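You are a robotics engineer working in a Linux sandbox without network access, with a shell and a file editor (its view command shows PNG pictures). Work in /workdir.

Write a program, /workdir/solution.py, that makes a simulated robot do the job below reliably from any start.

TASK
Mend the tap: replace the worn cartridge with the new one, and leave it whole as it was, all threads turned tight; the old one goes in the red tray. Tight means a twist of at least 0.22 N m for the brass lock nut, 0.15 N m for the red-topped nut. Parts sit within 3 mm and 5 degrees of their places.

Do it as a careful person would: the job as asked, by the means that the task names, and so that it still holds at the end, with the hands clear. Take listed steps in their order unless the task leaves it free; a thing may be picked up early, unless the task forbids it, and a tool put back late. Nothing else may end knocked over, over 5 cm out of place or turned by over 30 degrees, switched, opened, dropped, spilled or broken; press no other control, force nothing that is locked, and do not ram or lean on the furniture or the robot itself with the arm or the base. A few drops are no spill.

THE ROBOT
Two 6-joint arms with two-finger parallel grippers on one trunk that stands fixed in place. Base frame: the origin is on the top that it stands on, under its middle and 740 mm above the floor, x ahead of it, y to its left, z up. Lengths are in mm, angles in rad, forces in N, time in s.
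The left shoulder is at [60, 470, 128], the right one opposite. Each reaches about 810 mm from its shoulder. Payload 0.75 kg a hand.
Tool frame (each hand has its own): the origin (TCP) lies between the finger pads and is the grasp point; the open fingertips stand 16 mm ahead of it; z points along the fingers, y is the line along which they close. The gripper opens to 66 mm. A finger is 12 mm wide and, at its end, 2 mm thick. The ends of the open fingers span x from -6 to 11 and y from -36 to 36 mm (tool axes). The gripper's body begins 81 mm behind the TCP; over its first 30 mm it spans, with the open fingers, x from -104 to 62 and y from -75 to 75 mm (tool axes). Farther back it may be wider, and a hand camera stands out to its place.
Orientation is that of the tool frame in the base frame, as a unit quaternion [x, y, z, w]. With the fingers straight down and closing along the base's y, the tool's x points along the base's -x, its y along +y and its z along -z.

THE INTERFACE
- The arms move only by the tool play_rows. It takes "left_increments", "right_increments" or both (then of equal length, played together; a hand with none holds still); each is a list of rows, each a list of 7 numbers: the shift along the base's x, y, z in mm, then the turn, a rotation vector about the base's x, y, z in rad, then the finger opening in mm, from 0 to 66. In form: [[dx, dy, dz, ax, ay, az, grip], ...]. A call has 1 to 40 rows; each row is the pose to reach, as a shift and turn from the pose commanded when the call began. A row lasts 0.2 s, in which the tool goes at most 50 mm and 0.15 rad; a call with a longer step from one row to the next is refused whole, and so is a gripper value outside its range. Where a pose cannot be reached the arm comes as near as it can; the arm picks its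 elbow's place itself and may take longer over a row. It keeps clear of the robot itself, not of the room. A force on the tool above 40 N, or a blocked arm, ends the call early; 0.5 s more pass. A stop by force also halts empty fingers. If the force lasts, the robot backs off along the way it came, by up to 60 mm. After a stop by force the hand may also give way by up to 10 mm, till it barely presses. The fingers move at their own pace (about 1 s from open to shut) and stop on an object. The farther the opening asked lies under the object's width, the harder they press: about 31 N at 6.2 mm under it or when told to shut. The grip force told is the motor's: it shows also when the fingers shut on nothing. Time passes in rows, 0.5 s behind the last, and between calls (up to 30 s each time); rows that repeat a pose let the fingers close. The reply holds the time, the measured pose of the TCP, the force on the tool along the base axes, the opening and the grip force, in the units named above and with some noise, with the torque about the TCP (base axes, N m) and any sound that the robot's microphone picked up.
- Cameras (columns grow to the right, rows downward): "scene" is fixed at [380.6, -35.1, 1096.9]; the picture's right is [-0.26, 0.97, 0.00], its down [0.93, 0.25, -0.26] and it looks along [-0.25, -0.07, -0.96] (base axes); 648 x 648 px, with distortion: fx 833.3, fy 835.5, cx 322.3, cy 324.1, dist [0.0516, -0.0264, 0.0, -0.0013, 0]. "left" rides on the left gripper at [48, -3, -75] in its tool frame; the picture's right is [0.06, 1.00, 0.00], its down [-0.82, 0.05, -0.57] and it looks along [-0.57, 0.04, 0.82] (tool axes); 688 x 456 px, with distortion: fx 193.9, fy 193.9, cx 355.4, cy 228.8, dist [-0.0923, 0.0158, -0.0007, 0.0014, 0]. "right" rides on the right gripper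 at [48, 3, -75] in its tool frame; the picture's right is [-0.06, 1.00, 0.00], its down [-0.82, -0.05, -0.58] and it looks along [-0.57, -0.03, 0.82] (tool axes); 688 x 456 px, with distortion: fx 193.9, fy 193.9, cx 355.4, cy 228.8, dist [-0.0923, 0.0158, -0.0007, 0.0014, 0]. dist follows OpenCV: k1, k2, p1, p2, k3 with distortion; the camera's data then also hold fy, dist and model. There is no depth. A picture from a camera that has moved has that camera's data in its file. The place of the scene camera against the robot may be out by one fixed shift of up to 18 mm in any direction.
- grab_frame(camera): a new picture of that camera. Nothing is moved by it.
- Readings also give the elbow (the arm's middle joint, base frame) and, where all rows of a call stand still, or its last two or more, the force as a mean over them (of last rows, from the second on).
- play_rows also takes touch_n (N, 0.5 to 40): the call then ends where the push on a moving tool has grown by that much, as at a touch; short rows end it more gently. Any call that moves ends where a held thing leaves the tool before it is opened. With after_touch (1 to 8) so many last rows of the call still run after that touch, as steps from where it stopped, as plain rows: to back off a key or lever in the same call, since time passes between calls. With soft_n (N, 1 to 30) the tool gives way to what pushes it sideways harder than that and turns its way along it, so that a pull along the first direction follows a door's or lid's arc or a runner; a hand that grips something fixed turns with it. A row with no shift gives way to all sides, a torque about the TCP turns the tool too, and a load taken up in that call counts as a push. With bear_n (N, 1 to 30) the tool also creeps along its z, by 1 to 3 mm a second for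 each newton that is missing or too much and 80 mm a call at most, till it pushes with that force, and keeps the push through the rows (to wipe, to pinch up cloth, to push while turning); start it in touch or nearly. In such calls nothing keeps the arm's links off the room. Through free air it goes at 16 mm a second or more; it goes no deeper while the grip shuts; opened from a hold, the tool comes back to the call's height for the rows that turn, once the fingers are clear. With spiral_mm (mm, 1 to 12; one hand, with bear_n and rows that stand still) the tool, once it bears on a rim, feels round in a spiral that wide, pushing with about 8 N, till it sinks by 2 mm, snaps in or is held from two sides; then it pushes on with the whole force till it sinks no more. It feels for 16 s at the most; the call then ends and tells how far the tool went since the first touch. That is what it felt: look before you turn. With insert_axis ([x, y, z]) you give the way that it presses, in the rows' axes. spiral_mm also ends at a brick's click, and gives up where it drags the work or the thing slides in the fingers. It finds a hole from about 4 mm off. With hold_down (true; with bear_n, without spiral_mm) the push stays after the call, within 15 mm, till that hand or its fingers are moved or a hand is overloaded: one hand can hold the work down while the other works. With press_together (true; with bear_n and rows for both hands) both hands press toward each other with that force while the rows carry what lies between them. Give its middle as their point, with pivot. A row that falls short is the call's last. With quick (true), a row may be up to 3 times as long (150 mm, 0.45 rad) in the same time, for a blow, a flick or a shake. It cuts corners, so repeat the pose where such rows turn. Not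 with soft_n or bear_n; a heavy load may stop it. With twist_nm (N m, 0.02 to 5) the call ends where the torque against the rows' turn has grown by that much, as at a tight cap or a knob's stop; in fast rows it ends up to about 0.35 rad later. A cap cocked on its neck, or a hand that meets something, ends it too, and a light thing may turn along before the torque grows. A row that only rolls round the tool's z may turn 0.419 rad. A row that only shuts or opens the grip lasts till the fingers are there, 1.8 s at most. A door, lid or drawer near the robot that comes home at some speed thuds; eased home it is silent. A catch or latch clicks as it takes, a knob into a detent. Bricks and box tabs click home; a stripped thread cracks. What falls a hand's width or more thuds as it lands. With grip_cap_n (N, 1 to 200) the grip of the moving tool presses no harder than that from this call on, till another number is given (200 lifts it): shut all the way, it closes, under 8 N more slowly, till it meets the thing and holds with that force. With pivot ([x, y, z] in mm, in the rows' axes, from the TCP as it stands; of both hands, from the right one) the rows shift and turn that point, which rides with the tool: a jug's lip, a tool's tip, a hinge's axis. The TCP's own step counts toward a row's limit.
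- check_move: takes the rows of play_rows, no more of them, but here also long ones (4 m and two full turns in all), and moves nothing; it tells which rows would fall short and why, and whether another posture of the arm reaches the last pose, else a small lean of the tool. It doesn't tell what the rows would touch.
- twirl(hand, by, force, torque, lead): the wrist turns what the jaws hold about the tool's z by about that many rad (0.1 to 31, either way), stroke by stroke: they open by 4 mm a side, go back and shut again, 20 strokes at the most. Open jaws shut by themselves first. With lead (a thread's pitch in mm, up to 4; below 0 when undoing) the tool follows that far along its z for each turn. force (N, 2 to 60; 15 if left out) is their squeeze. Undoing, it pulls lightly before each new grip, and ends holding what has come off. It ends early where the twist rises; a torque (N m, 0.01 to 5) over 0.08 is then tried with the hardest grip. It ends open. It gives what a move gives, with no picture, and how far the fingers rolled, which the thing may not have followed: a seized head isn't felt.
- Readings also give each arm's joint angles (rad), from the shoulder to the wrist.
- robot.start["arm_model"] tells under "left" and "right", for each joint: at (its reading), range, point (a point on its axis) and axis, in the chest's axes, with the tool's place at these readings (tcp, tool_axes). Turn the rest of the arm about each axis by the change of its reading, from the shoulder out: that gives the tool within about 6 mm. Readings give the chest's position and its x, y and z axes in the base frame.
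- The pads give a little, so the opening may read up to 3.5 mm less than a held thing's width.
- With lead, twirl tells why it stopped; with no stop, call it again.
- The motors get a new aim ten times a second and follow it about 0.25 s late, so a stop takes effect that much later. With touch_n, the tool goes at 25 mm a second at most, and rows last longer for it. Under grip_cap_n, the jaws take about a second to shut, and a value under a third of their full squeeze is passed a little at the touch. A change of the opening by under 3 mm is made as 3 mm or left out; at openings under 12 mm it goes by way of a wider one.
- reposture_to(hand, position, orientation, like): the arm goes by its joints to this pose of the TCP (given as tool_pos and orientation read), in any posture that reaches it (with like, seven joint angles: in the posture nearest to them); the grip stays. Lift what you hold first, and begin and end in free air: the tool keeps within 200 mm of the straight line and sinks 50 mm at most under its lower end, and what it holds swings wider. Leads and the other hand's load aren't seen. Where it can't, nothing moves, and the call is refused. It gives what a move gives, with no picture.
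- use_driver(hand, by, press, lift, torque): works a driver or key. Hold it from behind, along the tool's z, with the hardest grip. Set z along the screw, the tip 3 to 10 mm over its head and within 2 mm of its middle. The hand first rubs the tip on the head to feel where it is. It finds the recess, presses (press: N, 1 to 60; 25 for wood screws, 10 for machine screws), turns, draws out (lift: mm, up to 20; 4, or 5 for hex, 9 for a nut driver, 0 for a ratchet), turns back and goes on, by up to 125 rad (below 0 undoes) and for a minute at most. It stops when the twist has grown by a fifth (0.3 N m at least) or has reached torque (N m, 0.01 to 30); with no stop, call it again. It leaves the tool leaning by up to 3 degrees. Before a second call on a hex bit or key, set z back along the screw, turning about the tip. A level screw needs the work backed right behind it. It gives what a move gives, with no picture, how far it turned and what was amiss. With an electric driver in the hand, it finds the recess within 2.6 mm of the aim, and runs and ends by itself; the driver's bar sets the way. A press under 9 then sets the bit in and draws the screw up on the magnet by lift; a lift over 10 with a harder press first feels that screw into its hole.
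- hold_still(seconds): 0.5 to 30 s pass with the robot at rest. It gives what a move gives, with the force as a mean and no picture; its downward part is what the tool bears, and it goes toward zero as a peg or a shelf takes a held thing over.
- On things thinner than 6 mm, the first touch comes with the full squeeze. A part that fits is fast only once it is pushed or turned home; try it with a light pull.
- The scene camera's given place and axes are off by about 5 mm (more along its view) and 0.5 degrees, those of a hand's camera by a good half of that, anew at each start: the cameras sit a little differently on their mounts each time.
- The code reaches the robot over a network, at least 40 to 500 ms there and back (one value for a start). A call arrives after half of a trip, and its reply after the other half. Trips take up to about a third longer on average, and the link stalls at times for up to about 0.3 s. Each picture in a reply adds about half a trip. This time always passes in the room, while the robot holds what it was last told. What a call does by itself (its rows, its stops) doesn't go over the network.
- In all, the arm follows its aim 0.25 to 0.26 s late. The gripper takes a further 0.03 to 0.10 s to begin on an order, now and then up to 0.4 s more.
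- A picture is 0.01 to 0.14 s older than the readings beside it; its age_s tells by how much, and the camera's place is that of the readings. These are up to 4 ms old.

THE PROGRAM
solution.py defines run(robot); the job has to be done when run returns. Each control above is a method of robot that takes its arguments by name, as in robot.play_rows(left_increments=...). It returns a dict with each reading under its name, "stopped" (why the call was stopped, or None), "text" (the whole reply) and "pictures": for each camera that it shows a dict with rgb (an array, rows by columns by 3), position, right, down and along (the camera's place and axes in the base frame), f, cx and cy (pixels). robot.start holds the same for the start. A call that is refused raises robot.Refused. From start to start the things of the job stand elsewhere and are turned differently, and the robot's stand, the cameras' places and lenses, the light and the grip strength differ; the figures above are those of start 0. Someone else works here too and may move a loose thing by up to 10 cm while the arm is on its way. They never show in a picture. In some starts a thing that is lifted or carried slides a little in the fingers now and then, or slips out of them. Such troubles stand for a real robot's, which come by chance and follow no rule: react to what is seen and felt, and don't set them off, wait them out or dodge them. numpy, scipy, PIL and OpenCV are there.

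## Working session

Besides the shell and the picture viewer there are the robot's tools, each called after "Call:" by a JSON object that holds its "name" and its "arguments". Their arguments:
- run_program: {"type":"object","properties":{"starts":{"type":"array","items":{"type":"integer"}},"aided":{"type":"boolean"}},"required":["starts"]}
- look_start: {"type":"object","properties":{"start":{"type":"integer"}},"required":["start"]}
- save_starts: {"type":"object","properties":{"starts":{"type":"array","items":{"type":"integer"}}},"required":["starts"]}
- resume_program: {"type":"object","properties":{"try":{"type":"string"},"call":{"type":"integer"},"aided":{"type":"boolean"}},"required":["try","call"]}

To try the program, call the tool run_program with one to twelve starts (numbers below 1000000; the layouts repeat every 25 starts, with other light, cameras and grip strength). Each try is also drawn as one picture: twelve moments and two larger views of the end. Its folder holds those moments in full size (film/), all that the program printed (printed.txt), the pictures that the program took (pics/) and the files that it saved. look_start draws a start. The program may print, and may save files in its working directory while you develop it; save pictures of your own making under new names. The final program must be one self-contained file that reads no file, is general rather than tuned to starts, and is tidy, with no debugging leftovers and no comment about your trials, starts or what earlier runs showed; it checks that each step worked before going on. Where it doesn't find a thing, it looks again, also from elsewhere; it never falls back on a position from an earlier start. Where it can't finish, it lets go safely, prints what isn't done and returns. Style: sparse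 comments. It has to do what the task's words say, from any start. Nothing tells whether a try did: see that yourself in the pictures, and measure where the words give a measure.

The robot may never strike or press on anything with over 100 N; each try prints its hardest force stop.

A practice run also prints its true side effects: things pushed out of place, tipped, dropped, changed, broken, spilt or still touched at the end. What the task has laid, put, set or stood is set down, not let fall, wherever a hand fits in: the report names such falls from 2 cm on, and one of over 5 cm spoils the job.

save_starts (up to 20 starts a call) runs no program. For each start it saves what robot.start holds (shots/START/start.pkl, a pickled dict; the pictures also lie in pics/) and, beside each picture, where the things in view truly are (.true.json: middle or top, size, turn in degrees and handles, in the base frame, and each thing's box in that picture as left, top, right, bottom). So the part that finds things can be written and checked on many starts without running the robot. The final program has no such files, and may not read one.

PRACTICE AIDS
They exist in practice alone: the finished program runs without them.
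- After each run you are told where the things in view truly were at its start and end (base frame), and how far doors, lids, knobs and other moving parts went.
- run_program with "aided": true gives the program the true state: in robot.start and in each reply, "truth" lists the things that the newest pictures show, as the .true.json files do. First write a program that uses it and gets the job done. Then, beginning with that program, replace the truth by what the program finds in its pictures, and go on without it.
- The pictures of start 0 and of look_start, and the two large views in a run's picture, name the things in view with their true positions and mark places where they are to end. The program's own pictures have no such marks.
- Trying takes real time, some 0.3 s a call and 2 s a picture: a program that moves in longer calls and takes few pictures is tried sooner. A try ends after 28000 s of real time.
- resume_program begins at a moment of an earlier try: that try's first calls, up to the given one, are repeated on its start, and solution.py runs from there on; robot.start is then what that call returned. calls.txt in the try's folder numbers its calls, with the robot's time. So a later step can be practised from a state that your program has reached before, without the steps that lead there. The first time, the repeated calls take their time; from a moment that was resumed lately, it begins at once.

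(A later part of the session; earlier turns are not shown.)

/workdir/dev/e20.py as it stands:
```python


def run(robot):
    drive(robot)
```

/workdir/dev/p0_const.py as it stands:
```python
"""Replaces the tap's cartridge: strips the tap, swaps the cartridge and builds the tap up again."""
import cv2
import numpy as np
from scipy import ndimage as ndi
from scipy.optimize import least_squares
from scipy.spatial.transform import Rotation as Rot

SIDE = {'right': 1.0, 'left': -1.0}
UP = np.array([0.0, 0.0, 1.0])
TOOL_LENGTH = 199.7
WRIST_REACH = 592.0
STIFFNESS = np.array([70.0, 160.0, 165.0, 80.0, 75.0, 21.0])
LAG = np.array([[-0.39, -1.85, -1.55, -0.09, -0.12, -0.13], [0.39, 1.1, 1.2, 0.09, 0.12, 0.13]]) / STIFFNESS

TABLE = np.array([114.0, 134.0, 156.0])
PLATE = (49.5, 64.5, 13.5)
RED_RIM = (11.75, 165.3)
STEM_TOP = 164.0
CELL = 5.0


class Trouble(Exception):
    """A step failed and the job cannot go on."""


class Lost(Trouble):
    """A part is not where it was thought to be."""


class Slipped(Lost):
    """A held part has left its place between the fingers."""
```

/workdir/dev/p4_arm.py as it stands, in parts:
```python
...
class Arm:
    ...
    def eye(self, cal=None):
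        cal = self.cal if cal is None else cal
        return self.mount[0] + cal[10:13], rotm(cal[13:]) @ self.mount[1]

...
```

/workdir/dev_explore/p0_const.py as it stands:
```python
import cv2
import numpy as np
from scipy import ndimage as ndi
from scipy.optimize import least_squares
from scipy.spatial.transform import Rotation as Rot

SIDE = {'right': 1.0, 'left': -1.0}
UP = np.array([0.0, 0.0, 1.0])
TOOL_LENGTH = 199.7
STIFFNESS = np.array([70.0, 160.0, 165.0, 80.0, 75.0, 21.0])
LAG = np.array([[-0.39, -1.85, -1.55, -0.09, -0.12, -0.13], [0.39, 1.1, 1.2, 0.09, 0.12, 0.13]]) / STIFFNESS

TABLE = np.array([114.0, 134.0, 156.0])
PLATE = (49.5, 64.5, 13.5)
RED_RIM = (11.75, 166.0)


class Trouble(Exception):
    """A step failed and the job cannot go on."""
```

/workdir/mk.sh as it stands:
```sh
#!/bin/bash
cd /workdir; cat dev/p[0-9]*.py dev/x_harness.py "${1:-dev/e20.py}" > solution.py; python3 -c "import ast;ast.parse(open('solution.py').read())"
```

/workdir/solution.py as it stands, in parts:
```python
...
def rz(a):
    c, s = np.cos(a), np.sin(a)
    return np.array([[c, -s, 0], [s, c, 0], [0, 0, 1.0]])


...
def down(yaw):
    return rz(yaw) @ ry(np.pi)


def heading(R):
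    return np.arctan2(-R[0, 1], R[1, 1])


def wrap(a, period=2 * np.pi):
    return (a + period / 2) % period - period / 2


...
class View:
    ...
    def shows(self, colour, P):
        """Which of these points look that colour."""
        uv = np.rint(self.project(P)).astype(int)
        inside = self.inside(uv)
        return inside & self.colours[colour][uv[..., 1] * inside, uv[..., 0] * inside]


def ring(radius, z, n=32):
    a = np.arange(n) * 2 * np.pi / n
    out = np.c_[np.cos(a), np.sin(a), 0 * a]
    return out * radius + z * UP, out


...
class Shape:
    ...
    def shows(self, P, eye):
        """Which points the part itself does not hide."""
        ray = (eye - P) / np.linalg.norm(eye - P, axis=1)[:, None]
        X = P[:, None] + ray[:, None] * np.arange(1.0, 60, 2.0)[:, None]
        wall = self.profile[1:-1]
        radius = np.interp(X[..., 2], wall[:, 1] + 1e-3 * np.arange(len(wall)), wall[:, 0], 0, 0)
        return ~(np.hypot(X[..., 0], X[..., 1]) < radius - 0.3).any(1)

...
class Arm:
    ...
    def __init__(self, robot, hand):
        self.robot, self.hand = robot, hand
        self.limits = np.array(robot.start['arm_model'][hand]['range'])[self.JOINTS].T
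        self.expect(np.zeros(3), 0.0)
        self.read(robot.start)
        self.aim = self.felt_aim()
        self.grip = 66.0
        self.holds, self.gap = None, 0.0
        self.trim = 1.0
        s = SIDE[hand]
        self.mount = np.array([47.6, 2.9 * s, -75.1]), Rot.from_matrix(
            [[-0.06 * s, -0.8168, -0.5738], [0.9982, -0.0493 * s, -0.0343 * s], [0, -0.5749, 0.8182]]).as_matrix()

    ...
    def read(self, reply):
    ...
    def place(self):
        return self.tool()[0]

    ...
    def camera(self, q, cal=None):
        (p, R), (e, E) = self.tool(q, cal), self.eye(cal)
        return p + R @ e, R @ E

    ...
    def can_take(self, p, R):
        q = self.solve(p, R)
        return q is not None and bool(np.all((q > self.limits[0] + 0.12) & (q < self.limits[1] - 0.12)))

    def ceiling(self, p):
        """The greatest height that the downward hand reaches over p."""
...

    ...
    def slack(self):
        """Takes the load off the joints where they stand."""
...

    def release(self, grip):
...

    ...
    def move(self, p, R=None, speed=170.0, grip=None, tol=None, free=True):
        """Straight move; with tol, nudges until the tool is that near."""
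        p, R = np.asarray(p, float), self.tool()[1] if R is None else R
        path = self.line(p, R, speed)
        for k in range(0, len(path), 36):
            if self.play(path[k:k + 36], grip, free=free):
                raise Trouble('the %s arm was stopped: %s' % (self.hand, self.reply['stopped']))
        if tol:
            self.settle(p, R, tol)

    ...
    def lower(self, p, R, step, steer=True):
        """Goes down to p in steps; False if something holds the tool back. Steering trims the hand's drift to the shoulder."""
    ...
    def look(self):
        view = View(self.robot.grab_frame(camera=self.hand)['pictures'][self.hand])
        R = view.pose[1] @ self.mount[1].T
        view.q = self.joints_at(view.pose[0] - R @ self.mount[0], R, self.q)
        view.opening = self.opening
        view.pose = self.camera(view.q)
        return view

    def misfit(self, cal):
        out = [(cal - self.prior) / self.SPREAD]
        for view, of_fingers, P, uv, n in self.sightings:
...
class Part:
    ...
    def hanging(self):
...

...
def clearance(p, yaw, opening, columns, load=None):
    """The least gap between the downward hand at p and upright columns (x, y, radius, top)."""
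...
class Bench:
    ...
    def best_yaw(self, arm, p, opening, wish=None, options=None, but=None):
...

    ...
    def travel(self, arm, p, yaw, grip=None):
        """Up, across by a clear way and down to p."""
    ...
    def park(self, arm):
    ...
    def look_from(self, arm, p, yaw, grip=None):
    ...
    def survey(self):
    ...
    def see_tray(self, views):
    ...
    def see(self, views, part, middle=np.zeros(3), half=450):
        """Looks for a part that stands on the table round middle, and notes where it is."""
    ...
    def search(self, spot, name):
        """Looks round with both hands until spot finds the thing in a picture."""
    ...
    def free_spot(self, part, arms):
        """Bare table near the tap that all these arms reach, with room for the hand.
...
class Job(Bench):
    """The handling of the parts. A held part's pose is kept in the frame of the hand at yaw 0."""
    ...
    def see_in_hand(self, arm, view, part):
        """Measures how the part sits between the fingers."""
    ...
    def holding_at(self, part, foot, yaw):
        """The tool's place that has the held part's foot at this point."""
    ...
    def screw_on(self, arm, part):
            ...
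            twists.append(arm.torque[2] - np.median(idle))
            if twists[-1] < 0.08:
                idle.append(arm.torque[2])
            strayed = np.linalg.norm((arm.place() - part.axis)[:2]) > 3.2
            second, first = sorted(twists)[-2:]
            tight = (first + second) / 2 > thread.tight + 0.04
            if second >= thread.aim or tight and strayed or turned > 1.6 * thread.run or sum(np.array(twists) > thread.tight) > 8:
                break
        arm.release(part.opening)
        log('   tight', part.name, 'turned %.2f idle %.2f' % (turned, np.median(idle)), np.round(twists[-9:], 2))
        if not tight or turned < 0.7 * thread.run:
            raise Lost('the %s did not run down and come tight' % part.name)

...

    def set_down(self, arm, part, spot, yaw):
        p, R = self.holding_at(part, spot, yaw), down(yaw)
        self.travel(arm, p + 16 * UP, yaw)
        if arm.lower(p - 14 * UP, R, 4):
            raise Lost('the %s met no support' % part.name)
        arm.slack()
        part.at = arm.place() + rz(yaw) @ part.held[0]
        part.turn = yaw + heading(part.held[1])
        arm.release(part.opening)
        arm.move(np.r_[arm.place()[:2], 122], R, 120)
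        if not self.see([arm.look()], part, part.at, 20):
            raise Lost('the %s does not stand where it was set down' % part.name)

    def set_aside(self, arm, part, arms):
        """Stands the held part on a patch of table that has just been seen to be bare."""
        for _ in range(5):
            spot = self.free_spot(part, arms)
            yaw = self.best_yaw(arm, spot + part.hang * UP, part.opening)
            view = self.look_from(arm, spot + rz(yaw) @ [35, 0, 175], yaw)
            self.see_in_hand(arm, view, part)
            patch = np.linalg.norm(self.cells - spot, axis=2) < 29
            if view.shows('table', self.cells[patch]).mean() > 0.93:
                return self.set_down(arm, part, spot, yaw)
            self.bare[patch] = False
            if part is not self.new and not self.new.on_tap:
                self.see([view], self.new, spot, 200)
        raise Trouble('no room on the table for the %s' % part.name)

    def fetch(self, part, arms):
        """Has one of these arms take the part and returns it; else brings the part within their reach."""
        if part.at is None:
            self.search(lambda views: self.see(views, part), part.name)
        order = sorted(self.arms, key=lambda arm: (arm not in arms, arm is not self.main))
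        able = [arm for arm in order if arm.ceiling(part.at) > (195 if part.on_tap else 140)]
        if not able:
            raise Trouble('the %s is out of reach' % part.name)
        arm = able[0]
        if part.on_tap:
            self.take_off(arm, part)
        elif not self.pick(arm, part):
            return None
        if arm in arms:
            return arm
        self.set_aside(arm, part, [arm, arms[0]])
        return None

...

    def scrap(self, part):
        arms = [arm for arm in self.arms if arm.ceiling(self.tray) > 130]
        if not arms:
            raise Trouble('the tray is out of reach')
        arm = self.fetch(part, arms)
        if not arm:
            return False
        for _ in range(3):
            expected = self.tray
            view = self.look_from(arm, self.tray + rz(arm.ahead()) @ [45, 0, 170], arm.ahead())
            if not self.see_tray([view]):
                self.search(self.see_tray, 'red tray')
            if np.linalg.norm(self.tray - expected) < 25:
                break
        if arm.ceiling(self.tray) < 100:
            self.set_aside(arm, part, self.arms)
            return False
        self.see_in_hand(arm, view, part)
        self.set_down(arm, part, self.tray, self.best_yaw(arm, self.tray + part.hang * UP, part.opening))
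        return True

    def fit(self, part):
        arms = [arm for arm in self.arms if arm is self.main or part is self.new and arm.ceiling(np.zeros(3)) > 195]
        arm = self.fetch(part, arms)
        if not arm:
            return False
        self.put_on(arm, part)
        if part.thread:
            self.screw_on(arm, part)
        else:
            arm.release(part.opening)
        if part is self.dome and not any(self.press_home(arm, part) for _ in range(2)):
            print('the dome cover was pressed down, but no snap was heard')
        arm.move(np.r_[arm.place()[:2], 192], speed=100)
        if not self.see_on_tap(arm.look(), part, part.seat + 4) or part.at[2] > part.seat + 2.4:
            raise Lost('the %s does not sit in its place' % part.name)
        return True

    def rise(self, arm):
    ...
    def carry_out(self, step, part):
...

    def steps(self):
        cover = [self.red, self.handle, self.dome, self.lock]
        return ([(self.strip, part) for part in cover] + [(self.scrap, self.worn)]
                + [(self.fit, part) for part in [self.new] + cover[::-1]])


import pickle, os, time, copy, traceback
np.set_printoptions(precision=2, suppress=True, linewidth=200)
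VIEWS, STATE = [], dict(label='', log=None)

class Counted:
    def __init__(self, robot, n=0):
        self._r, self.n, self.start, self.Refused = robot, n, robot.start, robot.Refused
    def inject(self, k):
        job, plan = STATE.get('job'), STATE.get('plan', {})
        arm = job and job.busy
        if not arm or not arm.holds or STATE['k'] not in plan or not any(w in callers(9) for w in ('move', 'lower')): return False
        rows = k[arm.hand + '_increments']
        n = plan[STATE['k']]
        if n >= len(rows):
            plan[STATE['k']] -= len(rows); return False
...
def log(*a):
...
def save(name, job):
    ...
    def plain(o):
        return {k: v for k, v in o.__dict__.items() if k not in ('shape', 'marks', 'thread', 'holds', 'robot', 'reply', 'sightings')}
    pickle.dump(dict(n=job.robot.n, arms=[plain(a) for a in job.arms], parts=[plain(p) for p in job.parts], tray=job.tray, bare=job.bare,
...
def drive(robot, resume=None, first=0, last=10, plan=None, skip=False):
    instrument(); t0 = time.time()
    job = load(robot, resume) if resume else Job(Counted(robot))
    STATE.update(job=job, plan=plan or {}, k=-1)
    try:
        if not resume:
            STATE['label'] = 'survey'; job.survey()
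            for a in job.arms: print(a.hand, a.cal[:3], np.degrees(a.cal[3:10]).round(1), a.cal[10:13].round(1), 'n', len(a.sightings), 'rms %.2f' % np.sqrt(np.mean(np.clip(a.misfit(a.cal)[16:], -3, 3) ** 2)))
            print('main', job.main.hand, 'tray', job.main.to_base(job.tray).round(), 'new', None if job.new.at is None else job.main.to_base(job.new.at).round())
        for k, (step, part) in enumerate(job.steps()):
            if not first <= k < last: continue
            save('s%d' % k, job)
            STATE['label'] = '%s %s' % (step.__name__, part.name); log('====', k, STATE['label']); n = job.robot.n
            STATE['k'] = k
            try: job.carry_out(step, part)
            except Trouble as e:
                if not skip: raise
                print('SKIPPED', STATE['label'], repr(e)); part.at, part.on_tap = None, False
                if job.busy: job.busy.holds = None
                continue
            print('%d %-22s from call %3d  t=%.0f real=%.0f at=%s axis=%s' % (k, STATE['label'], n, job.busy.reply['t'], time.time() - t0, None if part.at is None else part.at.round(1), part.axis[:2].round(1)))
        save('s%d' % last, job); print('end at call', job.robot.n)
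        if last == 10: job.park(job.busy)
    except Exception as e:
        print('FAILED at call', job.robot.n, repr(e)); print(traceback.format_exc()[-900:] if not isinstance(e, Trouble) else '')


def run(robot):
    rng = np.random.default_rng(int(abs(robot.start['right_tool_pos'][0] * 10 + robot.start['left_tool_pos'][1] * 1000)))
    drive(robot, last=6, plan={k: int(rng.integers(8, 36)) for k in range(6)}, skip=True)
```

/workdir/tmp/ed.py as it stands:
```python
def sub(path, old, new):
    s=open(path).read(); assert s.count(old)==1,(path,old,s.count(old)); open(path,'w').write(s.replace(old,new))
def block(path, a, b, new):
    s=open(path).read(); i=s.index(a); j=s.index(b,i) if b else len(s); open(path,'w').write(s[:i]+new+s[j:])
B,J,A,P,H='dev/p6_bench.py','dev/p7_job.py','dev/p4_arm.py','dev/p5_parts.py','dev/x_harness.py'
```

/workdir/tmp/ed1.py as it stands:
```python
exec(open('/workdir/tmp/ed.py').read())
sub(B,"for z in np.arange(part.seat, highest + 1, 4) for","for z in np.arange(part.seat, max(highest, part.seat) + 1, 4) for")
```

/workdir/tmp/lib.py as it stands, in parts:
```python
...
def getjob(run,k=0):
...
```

```bash
cd /workdir; for s in 9 10 15; do echo == $s; grep -v "^     fit" runs/031_start$s/log.txt | awk '/==== 3/,/==== 4/' | awk '/injected/{f=1} f' | grep "roll<unscrew\|comes_loose\|on tap\|LOOK.*take_off" | sed -e 's/dev=.*\]  //' -e "s/LOOK.*\('brass loc[^)]*\).*/LOOK \1/" | cut -c1-150 | head -24; done
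```

```text
== 9
   on tap lock nut [-0.4 -0.1 86. ] yaw 0.00 share 0.83 like 1.01
#210 LOOK 'brass loc', [115.0, 0.0, 100.0], 28.0, 0
   on tap lock nut [-0.  -0.  85.3] yaw -0.00 share 0.79 like 1.01
#216 t=375 r roll<unscrew<take_off        p=[  3.1 -16.6 114.1] tilt=[-0.  -3.6] yaw=1.77 open=37.0 gf=32 F=[ -2.3 -22.3  12.7] Mz=-0.72 
   on tap lock nut [-0.6 -0.  86. ] yaw 0.00 share 0.84 like 1.01
#224 LOOK 'brass loc', [115.0, 0.0, 100.0], 30.0, 0
   on tap lock nut [ 0.  -0.1 85.5] yaw 0.00 share 0.80 like 1.01
#230 t=397 r roll<unscrew<take_off        p=[  2.4 -14.7 109.9] tilt=[-0.2 -3.2] yaw=1.76 open=40.2 gf=33 F=[ -3.1 -23.8   8.4] Mz=-1.05 
   on tap lock nut [-0.5 -0.1 86.1] yaw -0.00 share 0.83 like 1.01
#238 LOOK 'brass loc', [115.0, 0.0, 100.0], 30.0, 0
   on tap lock nut [-0.3  0.  85.4] yaw -0.00 share 0.78 like 1.01
#246 t=422 r roll<unscrew<take_off        p=[  2.6 -15.2 110.9] tilt=[-0.2 -3.1] yaw=1.77 open=40.0 gf=32 F=[ -2.7 -23.    6.5] Mz=-0.90 
   on tap lock nut [-0.   0.  84.7] yaw 0.00 share 0.86 like 1.01
#254 LOOK 'brass loc', [115.0, 0.0, 100.0], 30.0, 0
   on tap lock nut [-0.  -0.2 85.7] yaw -0.00 share 0.78 like 1.01
#261 t=446 r roll<unscrew<take_off        p=[  2.   -9.8 110.4] tilt=[-0.5 -2.3] yaw=1.77 open=43.6 gf=32 F=[-1.5 -8.4  9.7] Mz=-0.89 
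#268 t=458 r roll<unscrew<take_off        p=[ -0.6   1.7 109.4] tilt=[0.1 0.5] yaw=1.81 open=46.9 gf=33 F=[1.3 8.7 5. ] Mz=-0.10 
#275 t=471 r roll<unscrew<take_off        p=[ -0.5   1.2 109.9] tilt=[0.2 0.6] yaw=1.80 open=46.9 gf=33 F=[ 2.1 12.1  0.4] Mz=-0.11 
#280 t=480 r roll<unscrew<take_off        p=[ -0.7   1.6 110.1] tilt=[0.2 0.7] yaw=1.80 open=46.8 gf=33 F=[-1.1 -1.  -0.3] Mz=-0.09 
#287 t=492 r roll<unscrew<take_off        p=[ -0.6   1.  112.3] tilt=[0.3 0.4] yaw=1.79 open=46.2 gf=33 F=[ 1.3  4.9 -0.4] Mz=-0.16 
#294 t=504 r roll<unscrew<take_off        p=[ -0.9   1.8 108.5] tilt=[0.1 0.8] yaw=1.80 open=45.6 gf=33 F=[1.1 7.7 3.1] Mz=-0.12 
#300 t=514 r roll<unscrew<take_off        p=[ -0.3   2.5 108.9] tilt=[0.  0.7] yaw=1.80 open=45.6 gf=33 F=[-1.   2.4  0.9] Mz=-0.14 
#306 t=525 r roll<unscrew<take_off        p=[ -0.1   1.  110.2] tilt=[-0.   0.3] yaw=1.79 open=45.8 gf=33 F=[-0.8 -1.5  4.1] Mz=-0.14 
#307 t=527 r comes_loose<unscrew<take_off p=[  0.8   0.9 114.6] tilt=[-0.1  0.1] yaw=1.79 open=45.8 gf=33 F=[-0.8 -0.2 -6.1] Mz=-0.10 
== 10
   on tap lock nut [ 0.3 -0.2 85.4] yaw -0.00 share 0.83 like 1.01
#211 LOOK 'brass loc', [115.0, -50.0, 100.0], 28.0, 0
   on tap lock nut [ 0.8  0.2 85.3] yaw -0.00 share 0.74 like 1.01
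#217 t=441 r roll<unscrew<take_off        p=[  5.  -17.9 109.5] tilt=[ 0.1 -4. ] yaw=1.78 open=38.0 gf=33 F=[ -0.4 -20.2  12.8] Mz=-0.46 
   on tap lock nut [ 0.2 -0.2 85.2] yaw -0.00 share 0.86 like 1.01
#225 LOOK 'brass loc', [115.0, -50.0, 100.0], 26.0, 0
   on tap lock nut [ 0.8  0.2 85.4] yaw 0.00 share 0.80 like 1.01
#231 t=468 r roll<unscrew<take_off        p=[  4.2 -15.8 107.9] tilt=[-0.1 -3.6] yaw=1.75 open=40.4 gf=31 F=[ -1.7 -16.1   9.3] Mz=-1.00 
   on tap lock nut [ 0.   0.  85.7] yaw -0.00 share 0.83 like 1.01
#239 LOOK 'brass loc', [115.0, -50.0, 100.0], 28.0, 0
   on tap lock nut [ 0.7  0.1 85.8] yaw 0.00 share 0.80 like 1.01
#245 t=494 r roll<unscrew<take_off        p=[  3.   -7.5 111.4] tilt=[-0.4 -1.8] yaw=1.76 open=45.2 gf=32 F=[-2.2 -3.5  9.7] Mz=-0.89 
#251 t=506 r roll<unscrew<take_off        p=[  1.8  -0.7 108.4] tilt=[ 0.1 -0.4] yaw=1.79 open=47.2 gf=33 F=[ 0.4 -2.5  2.6] Mz=-0.14 
#257 t=518 r roll<unscrew<take_off        p=[  1.2   0.5 108.9] tilt=[-0.   0.2] yaw=1.80 open=46.8 gf=33 F=[1.3 9.4 0.4] Mz=-0.14 
#262 t=529 r roll<unscrew<take_off        p=[  1.4   0.2 108.8] tilt=[0.1 0.3] yaw=1.79 open=46.0 gf=34 F=[0.3 5.6 3. ] Mz=-0.11 
#267 t=539 r roll<unscrew<take_off        p=[  1.4   0.3 109.2] tilt=[0.  0.4] yaw=1.79 open=45.6 gf=33 F=[-0.6 -0.4  0.2] Mz=-0.09 
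#272 t=550 r roll<unscrew<take_off        p=[  1.7  -0.8 109.4] tilt=[0.1 0.3] yaw=1.79 open=45.6 gf=33 F=[-0.1  3.6  1.6] Mz=-0.13 
#279 t=563 r roll<unscrew<take_off        p=[  1.7  -0.  109.9] tilt=[ 0.1 -0.2] yaw=1.79 open=45.6 gf=33 F=[-0.4 -3.4  2.2] Mz=-0.15 
#285 t=575 r roll<unscrew<take_off        p=[  0.9  -0.  109.4] tilt=[0.2 0.4] yaw=1.80 open=46.4 gf=33 F=[ 1.7 11.8  0.7] Mz=-0.14 
#286 t=577 r comes_loose<unscrew<take_off p=[  0.9  -0.8 115.8] tilt=[0.3 0.4] yaw=1.80 open=46.4 gf=32 F=[ 0.  -0.8 -6.1] Mz=-0.11 
== 15
   on tap lock nut [-3.5 -2.2 88.2] yaw -0.00 share 0.82 like 1.01
#206 LOOK 'brass loc', [113.0, -1.0, 102.0], 35.0, 7
   on tap lock nut [-1.6 -1.3 86.7] yaw 0.00 share 0.28 like 1.01
   on tap lock nut [-3.4 -1.8 88. ] yaw -0.00 share 0.80 like 1.01
#214 LOOK 'brass loc', [113.0, -1.0, 102.0], 35.0, 7
   on tap lock nut [-2.6 -2.5 87.3] yaw 0.00 share 0.39 like 1.01
#220 t=397 r roll<unscrew<take_off        p=[  2.  -13.4 113.1] tilt=[-0.4 -3.2] yaw=1.76 open=41.7 gf=32 F=[ -2.2 -26.3   5.6] Mz=-0.82 
   on tap lock nut [-0.6 -0.  86.4] yaw 0.00 share 0.88 like 1.01
#228 LOOK 'brass loc', [115.0, 0.0, 100.0], 32.0, 0
   on tap lock nut [-0.8 -0.4 86. ] yaw -0.00 share 0.75 like 1.01
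#237 t=425 r roll<unscrew<take_off        p=[ -1.8  -4.8 112.3] tilt=[-0.6 -1.3] yaw=1.18 open=45.6 gf=29 F=[-3.1 -9.6  4.9] Mz=-0.50 
#243 t=435 r roll<unscrew<take_off        p=[-34.4  -1.5 108.8] tilt=[-1.7 -0.9] yaw=0.07 open=0.0 gf=25 F=[-3.1 -4.2 -0.4] Mz=0.07 dev=[-19   4  -2  
   on tap lock nut [-0.6  0.  85. ] yaw 0.00 share 0.85 like 1.01
#252 LOOK 'brass loc', [115.0, 0.0, 100.0], -14.0, 0
   on tap lock nut [-0.7 -0.5 85.8] yaw 0.00 share 0.68 like 1.01
#258 t=455 r roll<unscrew<take_off        p=[ -0.4  -0.5 113.2] tilt=[-0.   0.2] yaw=1.20 open=45.6 gf=33 F=[-0.4  0.4  4.1] Mz=-0.12 
#265 t=467 r roll<unscrew<take_off        p=[ -0.5  -0.7 109. ] tilt=[0.6 0.1] yaw=1.19 open=46.8 gf=33 F=[1.2 6.8 6.9] Mz=-0.18 
#272 t=479 r roll<unscrew<take_off        p=[ -0.2  -0.8 109.9] tilt=[-0.1 -0. ] yaw=1.19 open=46.0 gf=33 F=[-0.6 -0.1  4.6] Mz=-0.10 
#277 t=488 r roll<unscrew<take_off        p=[  0.3  -0.5 110.6] tilt=[-0.  0.] yaw=1.19 open=46.0 gf=33 F=[-0.4  3.8  0.6] Mz=-0.12 
#282 t=497 r roll<unscrew<take_off        p=[  0.1  -0.5 110.8] tilt=[-0.1  0.1] yaw=1.19 open=46.8 gf=33 F=[-0.3  1.2  0. ] Mz=-0.13 
#288 t=508 r roll<unscrew<take_off        p=[ -0.6  -0.4 108.2] tilt=[0.2 0.2] yaw=1.19 open=45.6 gf=33 F=[1.2 7.2 8.9] Mz=-0.18 
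#293 t=516 r roll<unscrew<take_off        p=[ -0.5  -1.  108.5] tilt=[0.4 0.2] yaw=1.20 open=46.8 gf=33 F=[-1.1 -4.9 -0.1] Mz=-0.10 
#299 t=526 r roll<unscrew<take_off        p=[ -0.   -0.4 110. ] tilt=[-0.  -0.2] yaw=1.19 open=46.0 gf=33 F=[-0.6 -0.4  2.7] Mz=-0.12 
#306 t=538 r roll<unscrew<take_off        p=[ -0.4  -0.3 111.9] tilt=[-0.1  0.1] yaw=1.20 open=46.4 gf=32 F=[-0.6  4.  -1.1] Mz=-0.12 
```

```bash
cd /workdir; mkdir -p bak; cp -r dev bak/dev_0510; cat > tmp/e1.py <<'EOF'
exec(open('/workdir/tmp/ed.py').read())
C='dev/p0_const.py'
sub(C, '''class Lost(Trouble):
    """A part is not where it was thought to be."""


class Slipped(Lost):''', '''class Mishap(Trouble):
    """Something went wrong that a fresh look and another try may mend."""


class Slipped(Mishap):''')
import re
for f in (A,B,J,H):
    s=open(f).read(); s=re.sub(r'\bLost\b','Mishap',s); open(f,'w').write(s)
sub(A, "raise Trouble('the %s arm was stopped: %s'", "raise Mishap('the %s arm was stopped: %s'")
sub(A, "        self.holds, self.gap = None, 0.0\n", "        self.holds, self.gap, self.view = None, 0.0, None\n")
sub(A, "        view.pose = self.camera(view.q)\n        return view\n\n    def misfit", "        view.pose = self.camera(view.q)\n        self.view = view\n        return view\n\n    def misfit")
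block(J, '    def set_down(', '    def fetch(', '''    def set_down(self, arm, part, spot, yaw):
        """Lowers the held part from just over a spot until it stands, lets go and checks it."""
        p, R = self.holding_at(part, spot, yaw), down(yaw)
        if arm.lower(p - 14 * UP, R, 4):
            raise Mishap('the %s met no support' % part.name)
        if arm.place()[2] - p[2] > 13:
            self.bare[np.linalg.norm(self.cells - spot, axis=2) < 40] = False
            raise Mishap('the %s came down on something' % part.name)
        arm.slack()
        part.at = arm.place() + rz(yaw) @ part.held[0]
        part.turn = yaw + heading(part.held[1])
        arm.release(part.opening)
        arm.move(np.r_[arm.place()[:2], 122], R, 120)
        if not self.see([arm.look()], part, part.at, 20):
            raise Mishap('the %s does not stand where it was set down' % part.name)

    def set_aside(self, arm, part, arms):
        """Stands the held part on a patch of table that the hand's last picture shows to be bare."""
        for _ in range(5):
            spot = self.free_spot(part, arms)
            yaw = self.best_yaw(arm, spot + part.hang * UP, part.opening)
            patch = np.linalg.norm(self.cells - spot, axis=2) < 29
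            if arm.view.shows('table', self.cells[patch]).mean() < 0.93:
                self.see_in_hand(arm, self.look_from(arm, spot + rz(yaw) @ [35, 0, 175], yaw), part)
            if arm.view.shows('table', self.cells[patch]).mean() >= 0.93:
                self.travel(arm, self.holding_at(part, spot + 16 * UP, yaw), yaw)
                return self.set_down(arm, part, spot, yaw)
            self.bare[patch] = False
            if part is not self.new and not self.new.on_tap:
                self.see([arm.view], self.new, spot, 200)
        raise Trouble('no room on the table for the %s' % part.name)

''')
block(J, '    def scrap(', '    def fit(', '''    def gate(self, arm, part):
        """A place beside the tray, and a yaw, from which the held part can go in just over the rim."""
        end, columns = self.tray + (40 + part.hanging()) * UP, self.columns(arm)
        wish, best = self.best_yaw(arm, self.tray + part.hang * UP, part.opening), (np.inf,)
        for out in ring(1, 0, 16)[1]:
            start = end + 120 * out
            facing = wrap(np.arctan2(-out[1], -out[0]) - wish)
            yaw = wish + np.clip(facing - np.clip(facing, -1.2, 1.2), -0.8, 0.8)
            gap = min(clearance(p, yaw, part.width, columns, part) for p in np.linspace(start, end, 7))
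            cost = np.linalg.norm(start - arm.place()) + 30 * max(13 - gap, 0) + 150 * max(abs(facing) - 1.2, 0)
            if cost < best[0] and arm.ceiling(start) > 170 and arm.can_take(start, down(yaw)):
                best = cost, start, yaw, wish
        return best[1:] or (end, wish, wish)

    def scrap(self, part):
        if not any(arm.ceiling(self.tray) > 130 for arm in self.arms):
            raise Trouble('the tray is out of reach')
        arm = self.fetch(part, [arm for arm in self.arms if arm.ceiling(self.tray) > 130])
        if not arm:
            return False
        for _ in range(3):
            expected = self.tray
            gate, facing, yaw = self.gate(arm, part)
            self.travel(arm, np.r_[gate[:2], min(170, arm.ceiling(gate))], facing)
            self.see_in_hand(arm, arm.look(), part)
            if not self.see_tray([arm.view]):
                self.search(self.see_tray, 'red tray')
            if arm.ceiling(self.tray) < 100:
                self.set_aside(arm, part, self.arms)
                return False
            if np.linalg.norm(self.tray - expected) < 25:
                break
        arm.move(np.r_[arm.place()[:2], self.tray[2] + 40 + part.hanging()])
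        arm.move(self.holding_at(part, self.tray + 40 * UP, yaw), down(yaw), 120)
        arm.move(self.holding_at(part, self.tray + 16 * UP, yaw), down(yaw), 120)
        self.set_down(arm, part, self.tray, yaw)
        if not arm.view.shows('red', ring(30, 0, 24)[0] + part.at).mean() > 0.4:
            self.search(self.see_tray, 'red tray')
        return np.linalg.norm((part.at - self.tray)[:2]) < 50

''')
sub(J, '''            return
        arm.release(part.opening)
        self.rise(arm)
        near''', '''            return
        if arm.holds and not part.on_tap:
            self.rise(arm)
            arm.look()
            return self.set_aside(arm, part, [arm])
        arm.release(part.opening)
        self.rise(arm)
        near''')
sub(J, '''    def steps(self):
        cover = [self.red, self.handle, self.dome, self.lock]
        return ([(self.strip, part) for part in cover] + [(self.scrap, self.worn)]
                + [(self.fit, part) for part in [self.new] + cover[::-1]])
''', '''    def steps(self):
        cover = [self.red, self.handle, self.dome, self.lock]
        return ([(self.strip, part) for part in cover] + [(self.scrap, self.worn)]
                + [(self.fit, part) for part in [self.new] + cover[::-1]])

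    def stand_down(self):
        """Leaves the hand that worked last empty and clear of the tap."""
        arm = self.busy
        try:
            if arm and arm.holds and not arm.holds.on_tap:
                self.rise(arm)
                self.set_aside(arm, arm.holds, [arm])
            elif arm:
                arm.release(66)
                self.rise(arm)
            if arm:
                self.park(arm)
        except (Trouble, self.robot.Refused) as why:
            print('The hand could not be put away: %s' % why)
''')
open('dev/z_run.py','w').write('''

def run(robot):
    job = Job(robot)
    todo = job.steps()
    try:
        job.survey()
        while todo:
            job.carry_out(*todo[0])
            del todo[0]
    except (Trouble, robot.Refused) as why:
        print('Stopped: %s' % why)
        print('Not done: ' + ', '.join('%s the %s' % (step.__name__, part.name) for step, part in todo))
    job.stand_down()
''')
open('final.sh','w').write('''#!/bin/bash
cd /workdir; cat dev/p[0-9]*.py dev/z_run.py | grep -v "^ *log(" > solution.py; python3 -c "import ast;ast.parse(open('solution.py').read())"; wc -l solution.py
''')
sub(H, "if last == 10: job.park(job.busy)", "if last == 10: job.stand_down()")
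sub(H, "'reply', 'sightings')}", "'reply', 'sightings', 'view')}")
EOF
python3 tmp/e1.py; chmod +x final.sh; ./final.sh; python3 -m pyflakes solution.py 2>&1 | head
```

```text
1300 solution.py
python3.13: No module named pyflakes
```

```bash
cd /workdir; cat > tmp/e2.py <<'EOF'
exec(open('/workdir/tmp/ed.py').read())
sub(J, "self.travel(arm, np.r_[gate[:2], min(170, arm.ceiling(gate))], facing)", "self.travel(arm, np.r_[gate[:2], min(150, arm.ceiling(gate))], facing)")
sub(J, "arm.move(np.r_[arm.place()[:2], self.tray[2] + 40 + part.hanging()])", "self.travel(arm, gate, facing)")
sub(J, "arm.ceiling(start) > 170", "arm.ceiling(start) > 150")
EOF
python3 tmp/e2.py; cat > tmp/d1.py <<'EOF'
exec(open('/workdir/tmp/lib.py').read())
for run in sorted(glob.glob('runs/030_start*')):
    try: job=getjob(os.path.basename(run),4)
    except Exception as e: print(run,e); continue
    arm=[a for a in sorted(job.arms,key=lambda a:a is not job.main) if a.ceiling(job.tray)>130][0]
    job.worn.held=(-39*UP,np.eye(3)); arm.holds=job.worn
    arm.place=lambda: 143*UP
    g,f,y=job.gate(arm,job.worn)
    end=job.tray+79*UP
    print(run[-8:],arm.hand,job.tray.round(),g.round(),'%.2f %.2f'%(f,y),'gap %.0f'%min(clearance(p,f,30,job.columns(arm),job.worn) for p in np.linspace(g,end,7)), 'facing %.2f'%wrap(np.arctan2(*(end-g)[1::-1])-f))
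EOF
python3 tmp/d1.py
```

```text
0_start1 left [ 60. 222.   4.] [ 14. 112.  83.] -0.01 -0.01 gap 14 facing 1.19
_start13 left [ 85. 212.   4.] [ 39. 102.  83.] -0.00 -0.00 gap 14 facing 1.18
_start17 left [-26. 258.   4.] [-26. 138.  83.] 0.37 0.00 gap 12 facing 1.20
_start18 left [102. 179.   4.] [56. 68. 83.] 0.01 0.01 gap 14 facing 1.16
_start19 left [ 66. 207.   4.] [20. 96. 83.] 0.00 0.00 gap 14 facing 1.18
0_start2 left [  4. 226.   4.] [-42. 115.  83.] -0.01 -0.01 gap 14 facing 1.19
runs/030_start20 [Errno 2] No such file or directory: '/workdir/runs/030_start20/s4.pkl'
_start21 left [ 25. 210.   4.] [25. 90. 83.] 0.37 -0.01 gap 14 facing 1.20
_start24 left [ 16. 262.   4.] [-30. 152.  83.] -0.02 -0.02 gap 14 facing 1.19
0_start3 left [-84. 194.   4.] [-38.  83.  83.] 0.76 -0.00 gap 14 facing 1.20
0_start5 left [ 59. 258.   4.] [ 13. 147.  83.] 0.02 0.02 gap 14 facing 1.15
0_start8 left [  2. 243.   4.] [  2. 123.  83.] 0.37 0.01 gap 14 facing 1.20
```

```bash
cd /workdir; ./mk.sh
```

```text
(no output)
```

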